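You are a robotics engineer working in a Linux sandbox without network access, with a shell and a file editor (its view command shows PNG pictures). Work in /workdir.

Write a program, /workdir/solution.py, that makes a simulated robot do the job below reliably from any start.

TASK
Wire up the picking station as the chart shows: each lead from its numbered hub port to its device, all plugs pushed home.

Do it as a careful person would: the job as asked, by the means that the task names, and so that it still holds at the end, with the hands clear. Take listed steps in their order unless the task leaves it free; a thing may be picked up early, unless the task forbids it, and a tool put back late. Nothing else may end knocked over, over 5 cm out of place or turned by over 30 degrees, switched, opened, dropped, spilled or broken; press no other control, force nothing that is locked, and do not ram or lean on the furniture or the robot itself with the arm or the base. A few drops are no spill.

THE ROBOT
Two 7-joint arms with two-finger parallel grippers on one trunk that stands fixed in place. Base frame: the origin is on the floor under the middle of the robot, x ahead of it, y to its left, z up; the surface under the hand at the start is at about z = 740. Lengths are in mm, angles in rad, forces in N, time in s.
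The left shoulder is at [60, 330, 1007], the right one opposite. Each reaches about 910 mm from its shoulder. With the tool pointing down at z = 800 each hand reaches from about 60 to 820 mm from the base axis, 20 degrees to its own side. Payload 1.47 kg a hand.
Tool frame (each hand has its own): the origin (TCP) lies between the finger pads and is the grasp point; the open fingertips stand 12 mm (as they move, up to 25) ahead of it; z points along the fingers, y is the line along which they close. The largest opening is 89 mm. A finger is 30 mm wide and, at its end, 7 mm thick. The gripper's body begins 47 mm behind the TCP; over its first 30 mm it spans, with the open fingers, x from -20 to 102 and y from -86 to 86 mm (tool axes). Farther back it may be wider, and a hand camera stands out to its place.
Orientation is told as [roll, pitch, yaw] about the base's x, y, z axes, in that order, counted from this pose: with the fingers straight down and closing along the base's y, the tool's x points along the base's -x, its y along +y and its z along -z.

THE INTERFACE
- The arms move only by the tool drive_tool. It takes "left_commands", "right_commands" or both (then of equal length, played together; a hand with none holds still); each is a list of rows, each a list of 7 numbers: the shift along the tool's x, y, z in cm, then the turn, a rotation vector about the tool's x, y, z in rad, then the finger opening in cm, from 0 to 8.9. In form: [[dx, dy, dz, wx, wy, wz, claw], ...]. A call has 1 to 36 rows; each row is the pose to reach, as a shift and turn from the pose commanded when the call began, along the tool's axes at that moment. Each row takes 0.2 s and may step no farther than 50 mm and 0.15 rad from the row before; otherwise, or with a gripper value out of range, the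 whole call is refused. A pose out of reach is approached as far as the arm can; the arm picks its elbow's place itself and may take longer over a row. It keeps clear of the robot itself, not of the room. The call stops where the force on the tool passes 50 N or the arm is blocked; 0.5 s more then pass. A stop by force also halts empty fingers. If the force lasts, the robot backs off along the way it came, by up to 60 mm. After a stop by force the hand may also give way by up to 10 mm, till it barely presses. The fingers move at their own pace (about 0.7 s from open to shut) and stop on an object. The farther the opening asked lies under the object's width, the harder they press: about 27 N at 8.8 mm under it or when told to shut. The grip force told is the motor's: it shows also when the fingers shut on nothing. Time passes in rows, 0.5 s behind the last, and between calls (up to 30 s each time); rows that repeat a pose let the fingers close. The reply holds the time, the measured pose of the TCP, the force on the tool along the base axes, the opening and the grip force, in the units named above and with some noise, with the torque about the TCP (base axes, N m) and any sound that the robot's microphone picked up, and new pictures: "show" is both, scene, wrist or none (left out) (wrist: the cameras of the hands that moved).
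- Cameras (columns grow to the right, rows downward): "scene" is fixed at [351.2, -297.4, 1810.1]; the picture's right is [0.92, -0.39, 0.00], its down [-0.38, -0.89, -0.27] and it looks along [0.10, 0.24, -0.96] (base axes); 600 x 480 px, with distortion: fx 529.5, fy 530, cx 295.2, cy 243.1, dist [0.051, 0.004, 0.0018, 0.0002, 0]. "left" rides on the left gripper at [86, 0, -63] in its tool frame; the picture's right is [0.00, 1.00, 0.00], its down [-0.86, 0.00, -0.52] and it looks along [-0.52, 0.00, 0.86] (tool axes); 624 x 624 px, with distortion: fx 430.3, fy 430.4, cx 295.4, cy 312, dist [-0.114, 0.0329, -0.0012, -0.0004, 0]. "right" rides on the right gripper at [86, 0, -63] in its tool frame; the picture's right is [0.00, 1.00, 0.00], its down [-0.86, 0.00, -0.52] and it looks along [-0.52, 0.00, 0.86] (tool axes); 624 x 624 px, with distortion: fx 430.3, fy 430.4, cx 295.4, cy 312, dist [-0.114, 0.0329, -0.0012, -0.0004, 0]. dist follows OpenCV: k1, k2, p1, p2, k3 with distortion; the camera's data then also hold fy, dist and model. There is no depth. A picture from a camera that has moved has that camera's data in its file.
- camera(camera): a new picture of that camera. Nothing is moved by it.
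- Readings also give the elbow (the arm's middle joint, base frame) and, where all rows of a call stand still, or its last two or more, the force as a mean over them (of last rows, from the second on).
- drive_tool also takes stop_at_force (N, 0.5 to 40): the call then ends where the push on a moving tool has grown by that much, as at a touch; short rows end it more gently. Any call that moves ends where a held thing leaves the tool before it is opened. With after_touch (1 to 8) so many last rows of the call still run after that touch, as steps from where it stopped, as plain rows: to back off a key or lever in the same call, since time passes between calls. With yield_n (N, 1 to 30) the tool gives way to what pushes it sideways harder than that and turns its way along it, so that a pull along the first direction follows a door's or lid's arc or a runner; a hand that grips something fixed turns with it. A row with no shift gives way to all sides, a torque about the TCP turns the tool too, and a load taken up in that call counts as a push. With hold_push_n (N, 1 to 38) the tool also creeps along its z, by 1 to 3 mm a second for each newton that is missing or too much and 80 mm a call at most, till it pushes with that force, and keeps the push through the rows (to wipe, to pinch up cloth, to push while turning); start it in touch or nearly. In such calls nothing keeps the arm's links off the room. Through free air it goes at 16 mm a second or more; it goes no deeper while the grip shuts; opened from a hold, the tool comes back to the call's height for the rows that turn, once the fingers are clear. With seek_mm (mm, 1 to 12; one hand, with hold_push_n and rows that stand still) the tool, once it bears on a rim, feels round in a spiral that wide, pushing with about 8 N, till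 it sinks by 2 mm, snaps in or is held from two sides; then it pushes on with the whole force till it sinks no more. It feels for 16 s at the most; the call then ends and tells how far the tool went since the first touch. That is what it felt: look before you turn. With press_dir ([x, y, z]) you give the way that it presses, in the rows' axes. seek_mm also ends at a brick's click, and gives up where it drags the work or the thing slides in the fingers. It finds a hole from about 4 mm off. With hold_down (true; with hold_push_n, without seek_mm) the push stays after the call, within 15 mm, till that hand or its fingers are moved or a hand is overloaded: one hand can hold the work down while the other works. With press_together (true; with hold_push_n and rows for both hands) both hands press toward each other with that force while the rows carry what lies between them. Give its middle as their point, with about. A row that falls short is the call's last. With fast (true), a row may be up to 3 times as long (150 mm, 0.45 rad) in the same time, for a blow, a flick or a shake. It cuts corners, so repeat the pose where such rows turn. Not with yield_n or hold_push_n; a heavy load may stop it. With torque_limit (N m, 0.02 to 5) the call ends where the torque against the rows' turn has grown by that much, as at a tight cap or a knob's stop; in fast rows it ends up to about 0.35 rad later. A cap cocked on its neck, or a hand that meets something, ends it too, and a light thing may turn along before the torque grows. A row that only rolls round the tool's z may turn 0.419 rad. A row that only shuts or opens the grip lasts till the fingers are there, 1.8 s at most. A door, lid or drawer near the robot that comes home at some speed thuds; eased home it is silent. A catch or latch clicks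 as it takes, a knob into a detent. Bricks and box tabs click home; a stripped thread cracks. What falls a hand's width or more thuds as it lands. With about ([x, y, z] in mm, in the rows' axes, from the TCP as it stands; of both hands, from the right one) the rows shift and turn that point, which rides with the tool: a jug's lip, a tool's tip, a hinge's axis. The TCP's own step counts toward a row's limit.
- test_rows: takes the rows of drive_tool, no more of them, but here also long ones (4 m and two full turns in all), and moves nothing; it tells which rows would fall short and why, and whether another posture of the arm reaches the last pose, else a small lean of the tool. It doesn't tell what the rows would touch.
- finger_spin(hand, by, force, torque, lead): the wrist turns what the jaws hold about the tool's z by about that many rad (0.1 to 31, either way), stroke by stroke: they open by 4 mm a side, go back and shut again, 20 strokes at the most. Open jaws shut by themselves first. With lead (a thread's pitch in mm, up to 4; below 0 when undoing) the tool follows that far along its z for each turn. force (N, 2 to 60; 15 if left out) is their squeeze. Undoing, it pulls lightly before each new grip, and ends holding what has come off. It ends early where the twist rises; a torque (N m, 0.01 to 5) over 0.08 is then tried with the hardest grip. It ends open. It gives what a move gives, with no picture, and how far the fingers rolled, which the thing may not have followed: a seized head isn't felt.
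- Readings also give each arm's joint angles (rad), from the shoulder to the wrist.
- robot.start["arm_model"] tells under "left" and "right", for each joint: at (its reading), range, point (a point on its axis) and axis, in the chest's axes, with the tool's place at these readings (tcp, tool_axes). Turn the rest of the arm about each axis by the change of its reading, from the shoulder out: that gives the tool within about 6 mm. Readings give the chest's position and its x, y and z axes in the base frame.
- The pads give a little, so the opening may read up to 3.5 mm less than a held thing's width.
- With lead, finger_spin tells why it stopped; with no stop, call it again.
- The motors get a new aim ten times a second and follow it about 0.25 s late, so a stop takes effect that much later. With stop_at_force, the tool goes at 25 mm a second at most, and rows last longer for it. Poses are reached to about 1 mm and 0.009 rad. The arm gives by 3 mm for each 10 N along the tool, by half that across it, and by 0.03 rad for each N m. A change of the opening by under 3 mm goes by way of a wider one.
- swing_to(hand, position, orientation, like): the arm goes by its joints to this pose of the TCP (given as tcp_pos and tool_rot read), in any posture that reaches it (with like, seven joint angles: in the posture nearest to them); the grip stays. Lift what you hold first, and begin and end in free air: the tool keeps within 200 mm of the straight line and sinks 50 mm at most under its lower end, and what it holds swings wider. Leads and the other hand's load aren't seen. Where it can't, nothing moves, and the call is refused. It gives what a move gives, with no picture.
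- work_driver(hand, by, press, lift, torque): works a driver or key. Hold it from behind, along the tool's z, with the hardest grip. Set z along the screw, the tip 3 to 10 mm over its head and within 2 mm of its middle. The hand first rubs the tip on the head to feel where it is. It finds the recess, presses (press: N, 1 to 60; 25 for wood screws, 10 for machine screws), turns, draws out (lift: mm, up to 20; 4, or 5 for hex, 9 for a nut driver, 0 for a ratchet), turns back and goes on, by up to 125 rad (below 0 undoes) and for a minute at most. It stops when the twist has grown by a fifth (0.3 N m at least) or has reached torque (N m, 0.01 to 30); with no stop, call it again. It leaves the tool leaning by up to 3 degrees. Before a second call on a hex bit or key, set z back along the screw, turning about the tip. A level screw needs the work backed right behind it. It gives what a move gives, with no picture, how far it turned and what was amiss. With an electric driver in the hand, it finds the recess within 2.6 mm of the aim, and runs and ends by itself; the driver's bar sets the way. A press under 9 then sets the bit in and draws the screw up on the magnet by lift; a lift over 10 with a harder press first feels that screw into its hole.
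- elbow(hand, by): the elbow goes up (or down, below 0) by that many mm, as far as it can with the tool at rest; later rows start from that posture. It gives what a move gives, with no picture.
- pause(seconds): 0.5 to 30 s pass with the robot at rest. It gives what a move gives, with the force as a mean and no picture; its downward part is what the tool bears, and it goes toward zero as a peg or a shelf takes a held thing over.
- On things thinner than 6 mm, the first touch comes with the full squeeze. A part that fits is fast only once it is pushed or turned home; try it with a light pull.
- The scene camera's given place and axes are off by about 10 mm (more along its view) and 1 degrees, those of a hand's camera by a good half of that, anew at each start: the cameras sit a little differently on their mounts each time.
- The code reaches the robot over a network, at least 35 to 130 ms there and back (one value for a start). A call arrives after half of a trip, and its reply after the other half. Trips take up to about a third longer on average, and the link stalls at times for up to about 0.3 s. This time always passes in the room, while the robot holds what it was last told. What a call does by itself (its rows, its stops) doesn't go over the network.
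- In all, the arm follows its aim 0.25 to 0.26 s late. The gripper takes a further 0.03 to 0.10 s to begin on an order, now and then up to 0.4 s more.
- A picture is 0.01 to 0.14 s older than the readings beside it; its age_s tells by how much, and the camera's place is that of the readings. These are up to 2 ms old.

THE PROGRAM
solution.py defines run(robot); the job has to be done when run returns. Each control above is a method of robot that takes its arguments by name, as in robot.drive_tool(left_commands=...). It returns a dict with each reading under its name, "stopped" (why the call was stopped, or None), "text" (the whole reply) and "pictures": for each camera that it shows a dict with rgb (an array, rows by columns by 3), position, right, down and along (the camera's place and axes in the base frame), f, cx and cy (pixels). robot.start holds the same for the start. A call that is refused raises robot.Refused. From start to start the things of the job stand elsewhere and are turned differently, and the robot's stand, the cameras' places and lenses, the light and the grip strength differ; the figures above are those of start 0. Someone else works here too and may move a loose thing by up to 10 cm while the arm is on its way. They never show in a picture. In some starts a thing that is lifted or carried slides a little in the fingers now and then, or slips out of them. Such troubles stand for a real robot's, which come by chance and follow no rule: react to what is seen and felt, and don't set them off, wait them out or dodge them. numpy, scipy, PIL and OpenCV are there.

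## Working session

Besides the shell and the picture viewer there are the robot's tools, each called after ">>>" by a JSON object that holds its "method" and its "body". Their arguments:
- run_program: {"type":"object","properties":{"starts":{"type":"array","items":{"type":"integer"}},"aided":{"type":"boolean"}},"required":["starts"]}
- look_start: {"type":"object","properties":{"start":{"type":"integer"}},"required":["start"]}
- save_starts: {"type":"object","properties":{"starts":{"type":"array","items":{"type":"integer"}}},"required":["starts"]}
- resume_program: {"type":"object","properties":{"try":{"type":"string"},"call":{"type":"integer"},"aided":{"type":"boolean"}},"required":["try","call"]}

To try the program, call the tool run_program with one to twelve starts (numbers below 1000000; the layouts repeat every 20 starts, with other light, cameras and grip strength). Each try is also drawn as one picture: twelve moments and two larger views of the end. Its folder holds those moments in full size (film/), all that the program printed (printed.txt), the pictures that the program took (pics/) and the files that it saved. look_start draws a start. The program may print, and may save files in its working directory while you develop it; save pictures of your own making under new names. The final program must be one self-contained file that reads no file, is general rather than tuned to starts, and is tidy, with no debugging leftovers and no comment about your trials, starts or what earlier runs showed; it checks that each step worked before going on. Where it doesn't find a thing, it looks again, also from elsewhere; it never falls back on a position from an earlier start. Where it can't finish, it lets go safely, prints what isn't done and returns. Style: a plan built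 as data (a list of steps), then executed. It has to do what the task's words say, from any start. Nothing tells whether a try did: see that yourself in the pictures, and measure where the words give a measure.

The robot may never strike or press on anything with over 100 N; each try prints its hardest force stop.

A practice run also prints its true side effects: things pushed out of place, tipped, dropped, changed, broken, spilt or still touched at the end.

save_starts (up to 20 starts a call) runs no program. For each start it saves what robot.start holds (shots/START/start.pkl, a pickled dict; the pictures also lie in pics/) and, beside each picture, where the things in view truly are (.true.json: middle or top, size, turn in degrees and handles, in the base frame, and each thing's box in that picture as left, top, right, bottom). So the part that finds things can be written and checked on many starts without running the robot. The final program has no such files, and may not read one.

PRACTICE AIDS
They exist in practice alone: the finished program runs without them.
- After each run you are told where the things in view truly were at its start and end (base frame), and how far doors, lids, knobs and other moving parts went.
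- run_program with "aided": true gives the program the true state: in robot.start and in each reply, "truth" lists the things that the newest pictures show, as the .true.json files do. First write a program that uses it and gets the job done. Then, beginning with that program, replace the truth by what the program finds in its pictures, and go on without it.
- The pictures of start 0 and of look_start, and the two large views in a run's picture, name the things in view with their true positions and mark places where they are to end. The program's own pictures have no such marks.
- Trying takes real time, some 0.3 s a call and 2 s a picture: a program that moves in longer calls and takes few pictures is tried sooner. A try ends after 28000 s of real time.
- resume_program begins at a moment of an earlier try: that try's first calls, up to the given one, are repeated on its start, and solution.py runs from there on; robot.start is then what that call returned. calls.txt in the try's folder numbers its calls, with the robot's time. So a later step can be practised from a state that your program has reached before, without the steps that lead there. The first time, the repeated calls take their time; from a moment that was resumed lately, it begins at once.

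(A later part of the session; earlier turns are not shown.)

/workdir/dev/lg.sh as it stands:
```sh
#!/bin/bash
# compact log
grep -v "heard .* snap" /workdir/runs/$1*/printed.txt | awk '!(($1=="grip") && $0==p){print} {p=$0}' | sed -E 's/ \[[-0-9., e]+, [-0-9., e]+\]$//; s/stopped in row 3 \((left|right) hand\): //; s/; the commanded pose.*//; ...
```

>>> {"method": "run_program", "body": {"starts": [65,78,52,57]}}

```text
start 65: the program ran to its end; ended at 693 s after 310 calls; force stops 0; side effects: none; picture: runs/015_start65/film.png
truly, at the start (base frame, mm): blue lead middle [365.0, 232.0, 743.0]; blue plug middle [318.0, 119.0, 746.0], turned 169.0 degrees; blue plug middle [361.0, 114.0, 746.0], turned 172.0 degrees; red lead middle [417.0, 298.0, 743.0]; red plug middle [435.0, 179.0, 747.0], turned -162.0 degrees; red plug middle [454.0, 186.0, 746.0], turned -170.0 degrees; green lead middle [323.0, 16.0, 742.0]; green plug middle [313.0, -105.0, 746.0], turned -178.0 degrees; green plug middle [344.0, -104.0, 746.0], turned 174.0 degrees; orange lead middle [422.0, -56.0, 742.0]; orange plug middle [460.0, 59.0, 746.0], turned -29.0 degrees; orange plug middle [498.0, 37.0, 746.0], turned -29.0 degrees; white lead middle [346.0, -362.0, 742.0]; white plug middle [293.0, -250.0, 746.0], turned 15.0 degrees; white plug middle [335.0, -239.0, 746.0], turned 15.0 degrees; yellow lead middle [505.0, -426.0, 742.0]
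truly, at the end (base frame, mm): blue lead middle [462.0, 176.0, 770.0]; blue plug middle [530.0, 19.0, 785.0], turned -91.0 degrees; blue plug middle [530.0, 335.0, 785.0], turned -90.0 degrees; red lead middle [456.0, 177.0, 760.0]; red plug middle [531.0, 65.0, 785.0], turned -91.0 degrees; red plug middle [531.0, 245.0, 785.0], turned -90.0 degrees; green lead middle [421.0, 63.0, 764.0]; green plug middle [532.0, -27.0, 785.0], turned -90.0 degrees; green plug middle [532.0, 155.0, 785.0], turned -90.0 degrees; orange lead middle [417.0, -185.0, 762.0]; orange plug middle [531.0, -119.0, 785.0], turned -90.0 degrees; orange plug middle [530.0, -254.0, 785.0], turned -91.0 degrees; white lead middle [436.0, -211.0, 768.0]; white plug middle [533.0, -73.0, 785.0], turned -90.0 degrees; white plug middle [533.0, -345.0, 785.0], turned -90.0 degrees; yellow lead middle [436.0, -299.0, 766.0]
all 240 t 526.1
  overview #241 bl[-226.7, 168.5, 6.5]r0.00p0.00h-101m0.17
  close #244 bl[-226.8, 169.2, 6.5]r0.00p0.00h-100m0.12
  grip HUB 2 left sides -6.5 27.0 [318.88 125.04 767.46   0.     0.     1.4 ] 0.85 2.48 True
  gripped [ 0.82  0.26 -0.26  0.   -0.   -0.  ] 17.2 [-0.22 -0.04  0.15]
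  in hand 253 [ -6.94 -20.72  -0.    -3.14] [ 0.62  0.13 -1.31  0.02] perp -0.5 [0.1] [0.06]
  in hand 256 [ -6.94 -20.72  -0.    -3.14] [ 0.22 -0.02  0.42  0.01] perp 0.4 [0.51] [0.49]
   heard 257 snap
  pushed [ 0.63  0.21  0.3   0.   -0.01  0.  ] [-2.1  0.7 -0.6] snap True
== make_room ('green',) call 259 t 567.1
== wire ('green', ('HUB 3', 'ARM LINK')) call 260 t 568.9
  swing left [ 382.9   511.1  1077.9     0.     -0.      3.14] [ 0.85 -0.79 -0.91  2.04 -0.6   1.65  0.07]
  overview #264 gr[-199.6, -52.1, 6.5]r0.00p0.00h-98m0.16 gr[-231.3, -53.0, 6.5]r0.00p0.00h-91m0.20
  close #267 gr[-199.6, -52.5, 6.5]r0.00p0.00h-96m0.11 gr[-231.5, -53.5, 6.5]r0.00p0.00h-89m0.13
  grip ARM LINK left sides -6.5 22 [346.54 -92.45 769.92   0.     0.17   1.47] 2.55 3.97 True
  gripped [ 0.36 -0.75  1.08  0.   -0.    0.  ] 17.2 [-0.19  0.07 -0.12]
  in hand 276 [ -5.55 -25.84   0.17   3.14] [ 1.34  0.23 -1.85  0.04] perp -0.4 [0.15] [0.1]
  in hand 281 [ -5.55 -25.84   0.17   3.14] [ 0.39  0.47 -0.42  0.02] perp -0.0 [0.34] [0.27]
   heard 282 snap
  pushed [ 0.98 -0.25 -0.4  -0.   -0.01 -0.  ] [ 0.5 -0.7  0.2] snap True
  overview #286 gr[-229.1, -51.3, 6.5]r0.00p0.00h-101m0.17
  close #289 gr[-229.5, -52.0, 6.5]r0.00p0.00h-99m0.11
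  grip HUB 3 right sides -6.5 27.0 [316.6  -96.09 767.46   0.     0.     1.41] 0.9 2.52 True
  gripped [-0.   -0.31  0.24  0.    0.   -0.  ] 17.3 [ 0.08 -0.19 -0.11]
  in hand 296 [ -6.2  -21.24  -0.    -3.14] [ 0.23 -0.45 -0.12 -0.06] perp 0.1 [0.29] [0.18]
  in hand 300 [ -6.2  -21.24  -0.    -3.14] [-0.91  0.03 -0.71  0.01] perp -1.1 [0.37] [0.36]
   heard 301 snap
  pushed [ 1.22  0.63  0.5   0.01 -0.01  0.01] [-16.4   -3.97   5.87] snap True
== inspect () call 303 t 672.9
  inspect BIN CAMERA -0.2 305
  inspect GRIPPER DRIVE 0.0 305
  inspect ARM LINK -0.2 305
  inspect HUB 1 0.2 306
  inspect HUB 2 0.5 306
  inspect HUB 3 0.2 306
  inspect HUB 6 -1.2 308
  inspect HUB 5 -1.2 308
  inspect HUB 4 -1.0 308
  inspect SIGNAL LAMP -0.8 309
  inspect FORCE SENSOR -0.8 309
  inspect WRIST CAMERA -0.5 309
== inspect () call 309 t 691.0
== inspect () call 309 t 691.0
== inspect () call 309 t 691.0
== park () call 309 t 691.0
== end () call 310 t 693.2

start 78: the program ran to its end; ended at 665 s after 282 calls; force stops 0; side effects: none; picture: runs/015_start78/film.png
truly, at the start (base frame, mm): blue lead middle [360.0, 263.0, 742.0]; blue plug middle [336.0, 144.0, 746.0], turned 179.0 degrees; blue plug middle [380.0, 144.0, 746.0], turned 179.0 degrees; red lead middle [558.0, 286.0, 742.0]; red plug middle [501.0, 184.0, 746.0], turned 152.0 degrees; red plug middle [540.0, 164.0, 746.0], turned 152.0 degrees; green lead middle [356.0, -43.0, 742.0]; green plug middle [379.0, -163.0, 746.0], turned -159.0 degrees; green plug middle [420.0, -148.0, 746.0], turned -159.0 degrees; orange lead middle [460.0, -45.0, 742.0]; orange plug middle [461.0, 76.0, 746.0], turned -11.0 degrees; orange plug middle [504.0, 67.0, 746.0], turned -11.0 degrees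; white lead middle [443.0, -513.0, 742.0]; white plug middle [381.0, -407.0, 746.0], turned 20.0 degrees; white plug middle [422.0, -392.0, 746.0], turned 20.0 degrees; yellow lead middle [453.0, -434.0, 745.0]
truly, at the end (base frame, mm): blue lead middle [500.0, 127.0, 772.0]; blue plug middle [580.0, -31.0, 785.0], turned -90.0 degrees; blue plug middle [580.0, 285.0, 785.0], turned -90.0 degrees; red lead middle [472.0, 99.0, 762.0]; red plug middle [581.0, 15.0, 785.0], turned -90.0 degrees; red plug middle [581.0, 195.0, 785.0], turned -90.0 degrees; green lead middle [471.0, 16.0, 764.0]; green plug middle [582.0, -77.0, 785.0], turned -90.0 degrees; green plug middle [582.0, 105.0, 785.0], turned -90.0 degrees; orange lead middle [468.0, -240.0, 762.0]; orange plug middle [581.0, -169.0, 785.0], turned -90.0 degrees; orange plug middle [581.0, -305.0, 785.0], turned -90.0 degrees; white lead middle [486.0, -259.0, 769.0]; white plug middle [583.0, -123.0, 785.0], turned -90.0 degrees; white plug middle [583.0, -395.0, 785.0], turned -90.0 degrees; yellow lead middle [488.0, -352.0, 763.0]
218 t 509.5
  overview #219 bl[-257.1, 245.5, 6.5]r0.00p0.00h-100m0.18
  close #222 bl[-256.4, 244.6, 6.5]r0.00p0.00h-98m0.12
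  grip HUB 2 left sides -6.5 27.0 [337.63 151.14 767.63   0.     0.     1.43] 0.85 2.7 True
  gripped [ 0.77  0.16 -0.33  0.    0.   -0.  ] 17.5 [-0.04 -0.03  0.16]
  in hand 230 [ -6.71 -20.69   0.    -3.14] [-0.27  0.61 -0.49  0.02] perp -0.5 [0.26] [0.1]
  in hand 233 [ -6.71 -20.69   0.    -3.14] [-0.32 -0.07 -0.4  -0.05] perp -0.5 [0.47] [0.42]
   heard 234 snap
  pushed [ 0.22 -0.46  0.3  -0.01 -0.   -0.  ] [-1.6  1.  -0.2] snap True
== make_room ('green',) call 236 t 552.0
== wire ('green', ('HUB 3', 'ARM LINK')) call 237 t 553.7
  swing left [ 382.    513.1  1079.9     0.      0.      3.14] [ 0.97 -0.91 -0.92  2.02 -0.69  1.73  0.15]
  overview #241 gr[-176.7, -47.0, 6.5]r0.00p0.00h-70m0.16 gr[-217.6, -61.2, 6.5]r0.00p0.00h-71m0.18
  close #244 gr[-217.0, -62.0, 6.5]r0.00p0.00h-70m0.12 gr[-176.4, -46.9, 6.5]r0.00p0.00h-68m0.12
  grip ARM LINK right sides -6.5 27.0 [ 414.6  -140.64  767.63    0.      0.      1.95] 1.09 3.09 True
  gripped [ 0.8   0.14 -0.13  0.01 -0.    0.  ] 17.2 [ 0.01 -0.05 -0.05]
  in hand 251 [ -6.38 -20.86  -0.     3.14] [-0.54  0.27  0.31 -0.06] perp -0.2 [0.35] [0.29]
  in hand 254 [ -6.38 -20.86  -0.     3.14] [ 0.31 -0.09 -0.25  0.02] perp 0.0 [0.26] [0.25]
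   heard 255 snap
  pushed [ 0.92  0.2   0.29  0.   -0.01 -0.  ] [-1.1 -0.4 -0.2] snap True
  overview #258 gr[-213.6, -59.4, 6.5]r0.00p0.00h-92m0.15
  close #261 gr[-213.3, -59.8, 6.5]r0.00p0.00h-91m0.13
  grip HUB 3 right sides -6.5 27.0 [ 380.12 -152.86  767.63    0.      0.      1.56] 0.97 2.64 True
  gripped [ 0.28  0.66 -0.13  0.   -0.    0.  ] 17.5 [ 0.25  0.02 -0.01]
  in hand 267 [ -7.23 -20.85  -0.     3.14] [-1.24  0.32  0.81 -0.03] perp -0.3 [0.31] [0.27]
  in hand 272 [ -7.23 -20.85  -0.     3.14] [ 1.05 -0.    0.69  0.03] perp 1.2 [0.44] [0.38]
   heard 273 snap
  pushed [ 2.57 -0.22  0.5   0.   -0.01  0.  ] [-1.  -0.3  0.7] snap True
== inspect () call 275 t 644.7
  inspect BIN CAMERA -0.5 277
  inspect GRIPPER DRIVE -0.5 277
  inspect ARM LINK -0.8 277
  inspect HUB 1 0.0 279
  inspect HUB 2 0.2 279
  inspect HUB 3 -0.2 279
  inspect HUB 6 0.0 280
  inspect HUB 5 0.0 280
  inspect HUB 4 0.2 280
  inspect SIGNAL LAMP 0.0 281
  inspect FORCE SENSOR 0.2 281
  inspect WRIST CAMERA 0.5 281
== inspect () call 281 t 662.5
== inspect () call 281 t 662.5
== inspect () call 281 t 662.5
== park () call 281 t 662.5
== end () call 282 t 664.6

start 52: the program ran to its end; ended at 778 s after 337 calls; force stops 0; side effects: none; picture: runs/015_start52/film.png
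truly, at the start (base frame, mm): blue lead middle [376.0, 194.0, 742.0]; blue plug middle [285.0, 114.0, 746.0], turned 144.0 degrees; blue plug middle [320.0, 87.0, 746.0], turned 142.0 degrees; red lead middle [389.0, 268.0, 745.0]; red plug middle [426.0, 151.0, 747.0], turned -152.0 degrees; red plug middle [476.0, 183.0, 747.0], turned -146.0 degrees; green lead middle [378.0, -100.0, 742.0]; green plug middle [322.0, -211.0, 746.0], turned 169.0 degrees; green plug middle [377.0, -224.0, 747.0], turned 167.0 degrees; orange lead middle [402.0, -118.0, 743.0]; orange plug middle [421.0, 2.0, 747.0], turned -20.0 degrees; orange plug middle [461.0, -15.0, 746.0], turned -23.0 degrees; white lead middle [281.0, -419.0, 742.0]; white plug middle [296.0, -296.0, 746.0], turned -17.0 degrees; white plug middle [338.0, -310.0, 746.0], turned -17.0 degrees; yellow lead middle [422.0, -426.0, 742.0]
truly, at the end (base frame, mm): blue lead middle [466.0, 128.0, 769.0]; blue plug middle [530.0, -31.0, 785.0], turned -90.0 degrees; blue plug middle [530.0, 284.0, 785.0], turned -87.0 degrees; red lead middle [435.0, 129.0, 758.0]; red plug middle [531.0, 15.0, 785.0], turned -90.0 degrees; red plug middle [531.0, 195.0, 786.0], turned -89.0 degrees; green lead middle [461.0, -22.0, 774.0]; green plug middle [532.0, -77.0, 785.0], turned 90.0 degrees; green plug middle [532.0, 105.0, 786.0], turned -89.0 degrees; orange lead middle [464.0, -160.0, 765.0]; orange plug middle [529.0, -166.0, 785.0], turned -99.0 degrees; orange plug middle [528.0, -300.0, 783.0], turned -106.0 degrees; white lead middle [438.0, -259.0, 764.0]; white plug middle [533.0, -123.0, 785.0], turned -90.0 degrees; white plug middle [533.0, -395.0, 785.0], turned -90.0 degrees; yellow lead middle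 [438.0, -350.0, 761.0]
n the tool changed by as much as was asked; the commanded pose now lies on the row's line, as far along as the tool got
  swing right [ 381.1  -509.   1080.2    -0.     -0.01   -3.14] [-1.91  1.18  2.26  1.99 -0.87  1.97  0.36]
  overview #282 gr[-202.1, -130.2, 6.5]r0.00p0.00h-117m0.11 gr[-268.3, -70.4, 6.5]r0.00p0.00h-133m0.15
  close #285 gr[-201.1, -130.9, 6.5]r0.00p0.00h-117m0.13
  grip ARM LINK right sides -6.5 27.0 [ 347.07 -225.42  767.63    0.      0.     -2.04] 1.39 3.27 True
  gripped [-0.57 -0.28 -0.13 -0.    0.   -0.  ] 17.4 [ 0.14 -0.18 -0.07]
  in hand 291 [  6.07 -20.84  -0.     0.  ] [ 0.32  0.1  -0.3  -0.02] perp 0.0 [0.21] [0.2]
  in hand 294 [  6.07 -20.84  -0.     0.  ] [ 1.89 -0.13 -0.01 -0.  ] perp 1.3 [0.29] [0.2]
   heard 295 snap
  pushed [-1.18  0.63  0.9  -0.01  0.01  0.  ] [-0.6  0.   0. ] snap True
  overview #299 gr[-303.7, -21.3, 6.5]r0.00p0.00h-155m0.12
  close #303 gr[-303.6, -22.5, 6.5]r0.00p0.00h-156m0.10
  grip HUB 3 right sides -6.5 27.0 [ 247.56 -120.05  767.63    0.      0.     -2.72] 1.19 2.72 True
  gripped [-0.36 -0.55 -0.33  0.   -0.   -0.  ] 16.6 [0.02 0.07 0.  ]
  in hand 311 [  5.89 -20.69   0.     0.  ] [ 0.49 -0.07  0.09 -0.02] perp 0.4 [0.23] [0.2]
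  in hand 315 [  5.89 -20.69   0.     0.  ] [ 1.56 -0.19  0.58  0.01] perp 1.5 [0.33] [0.21]
   heard 316 snap
  pushed [-1.1   0.59 -0.2  -0.01  0.    0.  ] [-2.1  1.2 -1.3] snap True
== inspect () call 318 t 733.2
  inspect BIN CAMERA 1.0 321
  inspect GRIPPER DRIVE 0.5 321
  inspect ARM LINK 0.8 321
  inspect HUB 1 -1.0 323
  inspect HUB 2 -1.0 323
  inspect HUB 3 -1.2 323
  inspect HUB 6 -1.0 324
  inspect HUB 5 1.8 324
  inspect HUB 4 -0.8 324
  inspect SIGNAL LAMP -0.8 325
  inspect FORCE SENSOR -1.0 325
  inspect WRIST CAMERA 2.2 325
WRIST CAMERA: the right hand did not get to [ 518.95 -305.03  805.83    0.      0.17   -3.14]: stopped in row 6 (right hand): the force on the tool changed by as much as was asked; the commanded pose now lies on the row's line, as far along as the tool got
== inspect () call 331 t 763.7
  inspect BIN CAMERA 0.8 332
  inspect GRIPPER DRIVE 0.2 332
  inspect ARM LINK 0.2 332
  inspect HUB 1 -1.0 334
  inspect HUB 2 -0.5 334
  inspect HUB 3 -1.2 334
  inspect HUB 6 -1.0 335
  inspect HUB 5 0.8 335
  inspect HUB 4 -0.8 335
  inspect SIGNAL LAMP -0.8 336
  inspect FORCE SENSOR -1.0 336
  inspect WRIST CAMERA 1.2 336
== inspect () call 336 t 776.5
== inspect () call 336 t 776.5
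== park () call 336 t 776.5
== end () call 337 t 778.3

start 57: the program ran to its end; ended at 750 s after 308 calls; force stops 0; side effects: none; picture: runs/015_start57/film.png
truly, at the start (base frame, mm): blue lead middle [392.0, 313.0, 742.0]; blue plug middle [360.0, 196.0, 746.0], turned 175.0 degrees; blue plug middle [403.0, 193.0, 746.0], turned 175.0 degrees; red lead middle [456.0, 235.0, 742.0]; red plug middle [399.0, 126.0, 746.0], turned 168.0 degrees; red plug middle [442.0, 117.0, 746.0], turned 168.0 degrees; green lead middle [341.0, 41.0, 742.0]; green plug middle [340.0, -82.0, 746.0], turned -170.0 degrees; green plug middle [383.0, -74.0, 746.0], turned -170.0 degrees; orange lead middle [489.0, 10.0, 742.0]; orange plug middle [481.0, 130.0, 746.0], turned -7.0 degrees; orange plug middle [525.0, 125.0, 746.0], turned -7.0 degrees; white lead middle [334.0, -423.0, 742.0]; white plug middle [338.0, -300.0, 746.0], turned -12.0 degrees; white plug middle [381.0, -309.0, 746.0], turned -12.0 degrees; yellow lead middle [556.0, -372.0, 742.0]
truly, at the end (base frame, mm): blue lead middle [499.0, 176.0, 772.0]; blue plug middle [580.0, 19.0, 785.0], turned -90.0 degrees; blue plug middle [580.0, 335.0, 785.0], turned -88.0 degrees; red lead middle [472.0, 160.0, 761.0]; red plug middle [581.0, 65.0, 785.0], turned -90.0 degrees; red plug middle [581.0, 245.0, 785.0], turned -90.0 degrees; green lead middle [471.0, 67.0, 763.0]; green plug middle [582.0, -26.0, 785.0], turned -90.0 degrees; green plug middle [582.0, 155.0, 785.0], turned -90.0 degrees; orange lead middle [467.0, -187.0, 761.0]; orange plug middle [580.0, -119.0, 785.0], turned -90.0 degrees; orange plug middle [581.0, -255.0, 785.0], turned -90.0 degrees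; white lead middle [486.0, -209.0, 769.0]; white plug middle [583.0, -73.0, 785.0], turned -90.0 degrees; white plug middle [583.0, -345.0, 785.0], turned -90.0 degrees; yellow lead middle [488.0, -298.0, 763.0]
 call 244 t 577.5
  overview #245 bl[-235.6, 247.1, 6.5]r0.00p0.00h-98m0.16
  close #248 bl[-234.0, 246.8, 6.5]r0.00p0.00h-95m0.12
  grip HUB 2 left sides -6.5 27.0 [359.46 203.68 767.75   0.     0.     1.47] 0.83 2.59 True
  gripped [-0.66 -0.18 -0.15 -0.    0.   -0.  ] 17.1 [-0.09  0.09  0.01]
  in hand 254 [ -6.17 -20.88   0.    -3.14] [-0.65  0.5   0.27  0.01] perp -0.3 [0.25] [0.11]
  in hand 257 [ -6.17 -20.88   0.    -3.14] [-0.25 -0.07 -0.75 -0.05] perp -0.7 [0.5] [0.48]
   heard 258 snap
  pushed [ 0.74 -0.7   0.4   0.   -0.01  0.  ] [-0.5 -0.2  0.7] snap True
== make_room ('green',) call 260 t 619.4
== wire ('green', ('HUB 3', 'ARM LINK')) call 261 t 621.3
  overview #262 gr[-212.5, -22.2, 6.5]r0.00p0.00h-81m0.14 gr[-255.6, -29.3, 6.5]r0.00p0.00h-82m0.14
  swing left [ 379.7   511.4  1082.      0.      0.      3.14] [ 2.06  0.43 -2.7   2.08  0.18  1.45 -0.69]
  close #267 gr[-212.5, -23.2, 6.5]r0.00p0.00h-79m0.11 gr[-255.4, -30.9, 6.5]r0.00p0.00h-81m0.12
  grip ARM LINK left sides -6.5 27.0 [379.4  -66.74 767.75   0.     0.     1.76] 1.44 3.02 True
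  gripped [ 0.6  -1.06  0.75 -0.    0.   -0.  ] 17.3 [0.05 0.11 0.21]
  in hand 275 [ -5.35 -21.75   0.    -3.14] [ 1.62  0.27 -0.92  0.03] perp 0.5 [0.19] [0.15]
  in hand 279 [ -5.35 -21.75   0.    -3.14] [ 0.39 -0.09 -0.38  0.03] perp 0.0 [0.27] [0.26]
   heard 280 snap
  pushed [ 2.64 -0.52  0.   -0.01 -0.02 -0.  ] [-16.01   2.96   6.39] snap True
  overview #284 gr[-252.7, -29.2, 6.5]r0.00p0.00h-99m0.16
  close #287 gr[-252.2, -29.5, 6.5]r0.00p0.00h-98m0.10
  grip HUB 3 right sides -6.5 27.0 [341.79 -73.18 767.75   0.     0.     1.43] 1.02 2.77 True
  gripped [-0.29 -0.02 -0.65  0.   -0.   -0.  ] 17.0 [0.03 0.   0.25]
  in hand 294 [ -6.48 -20.34  -0.    -3.14] [-2.    0.45  2.34 -0.01] perp 0.2 [0.34] [0.25]
  in hand 297 [ -6.48 -20.34  -0.    -3.14] [ 0.4  -0.01  0.45 -0.01] perp 0.6 [0.4] [0.38]
   heard 298 snap
  pushed [ 3.39  0.68  0.7   0.01 -0.02  0.  ] [-13.39  -5.08   4.59] snap False
== inspect () call 301 t 729.3
  inspect BIN CAMERA -0.5 303
  inspect GRIPPER DRIVE -0.5 303
  inspect ARM LINK -0.5 303
  inspect HUB 1 -0.5 304
  inspect HUB 2 -0.5 304
  inspect HUB 3 -0.2 304
  inspect HUB 6 -0.2 306
  inspect HUB 5 0.2 306
  inspect HUB 4 0.2 306
  inspect SIGNAL LAMP 0.0 307
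  inspect FORCE SENSOR 0.0 307
  inspect WRIST CAMERA 0.5 307
== inspect () call 307 t 747.4
== inspect () call 307 t 747.4
== inspect () call 307 t 747.4
== park () call 307 t 747.4
== end () call 308 t 749.8
```

```bash
cd /workdir/dev; ./lg.sh 015_start52 190 | grep -v "in hand\|gripped\|inspect"
```

```text
== measure_station () call 0 t 0.0
station 6.995250944262102
 swing left [ 379.5 509.1 1080.5 0.01 -0. 3.14] [ 0.99 -0.94 -0.91 2.02 -0.7 1.76 0.18]
calibration [ 545.32 -100.52 739.1 0. 0. 2.76] 0.3 [ 0.9 -1.21 0.61 1.83 2.87 -12.03] [ 0.98 0.15 7.16 -0.29 9.79 3.15]
calibration [ 545.32 -100.52 739.1 0. 0. 2.76] 0.3 [ 0.9 -1.21 0.61 1.83 2.87 -12.03] [ 0.98 0.15 7.16 -0.29 9.79 3.15]
 table 740.2 [-0.1 1. 0.2] [ 467.2 -201.2 765.2 0. -0. -1.57]
calibration [ 545.16 -100.37 740.13 0. 0. 0.43] 0.03 [ 1.24 -0.77 0.09 0.22 3.06 -8.33] [0.86 0.93 5.44 1.85 9.63 4.2 ]
== make_room ('yellow',) call 26 t 69.0
 room #27 gr[-166.6, -122.0]h-103m0.11 gr[-221.8, -108.4]h-103m0.18
 room #27 wh[-207.5, -210.2]h71m0.13 wh[-249.4, -196.9]h71m0.16
== wire ('yellow', ('HUB 6', 'SIGNAL LAMP')) call 27 t 73.6
 overview #28 ye[-41.0, -235.5]h58m0.14 ye[-78.2, -212.2]h59m0.14
 close #31 ye[-41.3, -235.7]h58m0.10 ye[-78.7, -212.5]h59m0.11
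 grip SIGNAL LAMP right sides -6.5 27.0 [ 493.87 -342.54 771.63 0.2 0.17 -2.13] 2.18 3.58 True
 pushed [-0. -0.82 0.01 -0. -0.01 -0.01] [-1. -0.6 0.4] snap True
 overview #44 ye[-78.7, -212.3]h57m0.13
 close #47 ye[-79.1, -212.8]h57m0.10
 grip HUB 6 right sides -6.5 27.0 [ 460.57 -321.8 768.11 0. 0.17 -2.15] 1.39 2.75 True
 pushed [ 0.15 0.5 0.1 0. -0. -0. ] [-1.6 0.1 0.1] snap True
== wire ('white', ('FORCE SENSOR',)) call 60 t 139.3
 overview #61 wh[-207.4, -210.1]h70m0.10 wh[-249.5, -197.1]h71m0.12
 close #64 wh[-207.6, -210.1]h72m0.09 wh[-249.5, -196.9]h72m0.10
 grip FORCE SENSOR right sides -6.5 27.0 [ 335.68 -316.72 767.63 0. 0. -1.88] 0.67 2.0 True
 pushed [ 0.9 -0.01 0.4 -0.01 -0.01 0. ] [-3.5 0.6 2.8] snap True
== make_room ('orange',) call 75 t 174.9
 room #76 gr[-166.6, -121.9]h-104m0.11 gr[-221.8, -108.3]h-104m0.14
 close #79 gr[-166.1, -122.6]h-103m0.11 gr[-221.3, -108.6]h-102m0.11
 grip HUB 3 right sides -6.5 27.0 [ 325.21 -202.76 767.63 0. 0. 1.37] 0.91 0.91 False
 lay aside at [-241.29 -38.59 6.5 ] 4.507027596515988 0
 room #94 gr[-167.3, -114.1]h-93m0.11 gr[-248.9, -54.1]h-109m0.16
 close #97 gr[-166.4, -113.9]h-93m0.12
 grip ARM LINK right sides 17 23 [ 377.83 -235.44 770.09 0. -0.17 1.52] 2.79 2.79 False
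 lay aside at [-76.37 -13.96 6.5 ] 4.666422408962545 0
 room #110 gr[-70.6, -30.8]h-74m0.14 gr[-249.8, -55.9]h-122m0.16
 room #110 wh[-245.5, -194.3]h91m0.17
== wire ('orange', ('HUB 5', 'WRIST CAMERA')) call 110 t 242.4
 overview #112 or[-71.6, 95.4]h61m0.12 or[-157.4, 161.1]h78m0.12
 close #115 or[-72.0, 95.5]h60m0.12
 grip WRIST CAMERA right sides -6.5 27.0 [468.11 -13.79 768.11 0. 0.17 -2.09] 1.72 3.04 True
 pushed [ 0.24 0.24 -0.6 -0. -0. 0. ] [-1.3 0. -0.4] snap True
 overview #127 or[-61.1, 33.7]h52m0.12
 close #130 or[-61.7, 33.7]h52m0.11
 grip HUB 5 right sides -6.5 27.0 [477.15 -74.67 768.11 0. 0.17 -2.24] 3.11 4.52 True
 pushed [-2.03 0.46 -0.39 0. -0. 0.01] [-1. 0.2 -0.5] snap True
== make_room ('white',) call 144 t 316.5
 room #145 gr[-149.3, -179.2]h-105m0.11 gr[-262.5, -74.4]h-146m0.15
 close #148 gr[-148.3, -179.6, 7.9]r0.01p0.08h-107m0.11
 grip ARM LINK right boot -31 12 [ 406.44 -248.83 769.89 -0. 0.09 1.27] 4.22 4.22 False
 lay aside at [-238.28 -19.58 6.5 ] -1.4995691444428856 0
green lead: the right hand did not get to [304.75 -85.12 793.19 -0. 0.17 1.63]: stopped in row 9 (right hand): the force on the tool changed by as much as was asked
 room #159 gr[-203.8, -130.1]h-115m0.11 gr[-261.6, -71.7]h-132m0.17
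== wire ('white', ('HUB 4', 'FORCE SENSOR')) call 159 t 350.3
 overview #160 wh[-245.9, -194.6]h92m0.18
 close #163 gr[-202.4, -130.6, 9.8]r0.11p0.02h-116m0.25 wh[-246.0, -194.2]h93m0.07
 grip HUB 4 right sides -6.5 27.0 [ 300.11 -308.69 769.38 0. 0.32 -1.51] 1.37 2.84 True
 pushed [ 0.57 0.52 0.1 0.01 -0.01 0. ] [-1.1 0. 0.9] snap True
== wire ('blue', ('BIN CAMERA',)) call 174 t 389.1
 overview #176 bl[-259.5, 213.7]h-129m0.16 bl[-225.0, 186.5]h-130m0.18
 close #179 bl[-225.4, 187.0]h-128m0.11 bl[-260.1, 214.2]h-127m0.12
 grip BIN CAMERA left sides -6.5 27.0 [323.7 91.67 767.63 0. 0. 0.91] 0.93 2.26 True
 pushed [-0.51 0.05 0.8 -0. -0.01 -0. ] [-3.8 -0.6 2.1] snap True
== make_room ('red',) call 190 t 432.8
 room #191 bl[-250.9, 222.1]h-134m0.17
 room #191 gr[-263.8, -74.9]h-131m0.14
== wire ('red', ('HUB 1', 'GRIPPER DRIVE')) call 191 t 434.8
 overview #192 re[-70.3, 290.7]h-71m0.19 re[-86.0, 277.1]h-69m0.20
 close #195 re[-85.7, 277.2, 8.0]r0.02p0.14h-69m0.17 re[-70.2, 291.1]h-71m0.18
 grip GRIPPER DRIVE left boot -31 12 [464.67 220.13 766.13 0. 0. 1.91] 21.99 25.99 False
 lay aside at [-130.16 281.18 6.5 ] 1.5004308555571144 0
 overview #210 re[-78.5, 275.5]h-58m0.12 re[-111.7, 257.1]h31m0.13
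 close #213 re[-77.8, 275.2]h-57m0.11 re[-110.5, 257.1]h31m0.12
 grip GRIPPER DRIVE left sides -6.5 27.0 [428.96 153.44 767.63 0. 0. -2.59] 1.17 2.55 True
 pushed [-1.06 0.27 -0.4 -0. -0.01 0. ] [-1. -0.4 0.5] snap True
 overview #225 re[-53.9, 237.4]h-70m0.13
 close #228 re[-54.0, 238.9]h-68m0.12
 grip HUB 1 left sides -6.5 27.0 [484.33 143.06 769.51 -0.2 0. 1.95] 1.9 3.54 True
 pushed [ 0.06 0.09 0.12 -0.01 -0.01 0. ] [-2.2 1.3 0.8] snap True
== make_room ('blue',) call 239 t 529.8
 room #240 gr[-264.2, -75.2]h-130m0.12
== wire ('blue', ('HUB 2', 'BIN CAMERA')) call 240 t 531.6
 overview #241 bl[-251.3, 222.3]h-131m0.17
 close #244 bl[-251.0, 223.2]h-129m0.12
 grip HUB 2 left sides -6.5 27.0 [298.09 127.83 767.63 0. 0. 0.9 ] 0.79 2.52 True
 pushed [-0.21 0.1 -0.1 0. -0.01 -0. ] [-1.6 -0.2 2.3] snap True
== make_room ('green',) call 257 t 572.2
== wire ('green', ('HUB 3', 'ARM LINK')) call 258 t 573.7
 swing left [ 379.5 511.1 1080.1 0. 0. 3.14] [ 0.56 -0.61 -0.79 2.07 -0.41 1.53 -0.11]
 overview #262 gr[-204.1, -130.4]h-115m0.10 gr[-262.3, -72.3]h-133m0.16
 close #265 gr[-201.9, -130.7, 9.2]r0.04p0.08h-116m0.10
 grip ARM LINK right sides -6.5 22 [ 345.49 -226.73 770.78 0. -0.08 1.11] 1.19 3.08 True
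green lead: the right hand did not get to [505.89 104.76 840.13 0. 0. -3.14]: stopped in row 16 (right hand): the force on the tool changed by as much as was asked
 swing right [ 381.1 -509. 1080.2 -0. -0.01 -3.14] [-1.91 1.18 2.26 1.99 -0.87 1.97 0.36]
 overview #282 gr[-202.1, -130.2]h-117m0.11 gr[-268.3, -70.4]h-133m0.15
 close #285 gr[-201.1, -130.9]h-117m0.13
 grip ARM LINK right sides -6.5 27.0 [ 347.07 -225.42 767.63 0. 0. -2.04] 1.39 3.27 True
 pushed [-1.18 0.63 0.9 -0.01 0.01 0. ] [-0.6 0. 0. ] snap True
 overview #299 gr[-303.7, -21.3]h-155m0.12
 close #303 gr[-303.6, -22.5]h-156m0.10
 grip HUB 3 right sides -6.5 27.0 [ 247.56 -120.05 767.63 0. 0. -2.72] 1.19 2.72 True
 pushed [-1.1 0.59 -0.2 -0.01 0. 0. ] [-2.1 1.2 -1.3] snap True
WRIST CAMERA: the right hand did not get to [ 518.95 -305.03 805.83 0. 0.17 -3.14]: stopped in row 6 (right hand): the force on the tool changed by as much as was asked
== park () call 336 t 776.5
== end () call 337 t 778.3
```

View /workdir/runs/015_start52/film.png

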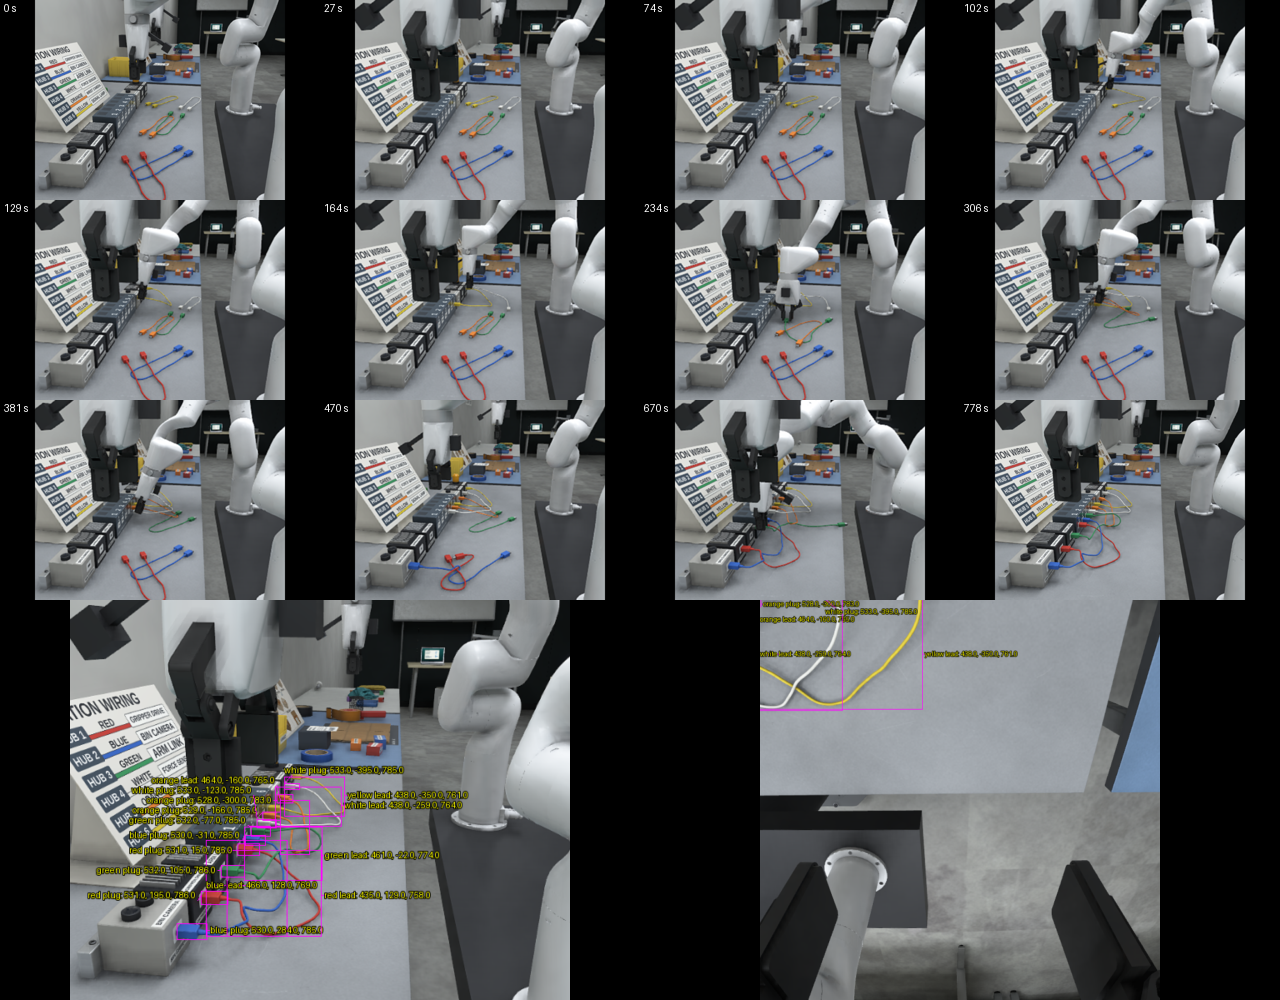

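```bash
cd /workdir/dev; python3 tr.py pics 015_start52 470 76 94 110 127 145 159 262 299 176 192 210 225 241 332 334 335
```

```text
(no output)
```

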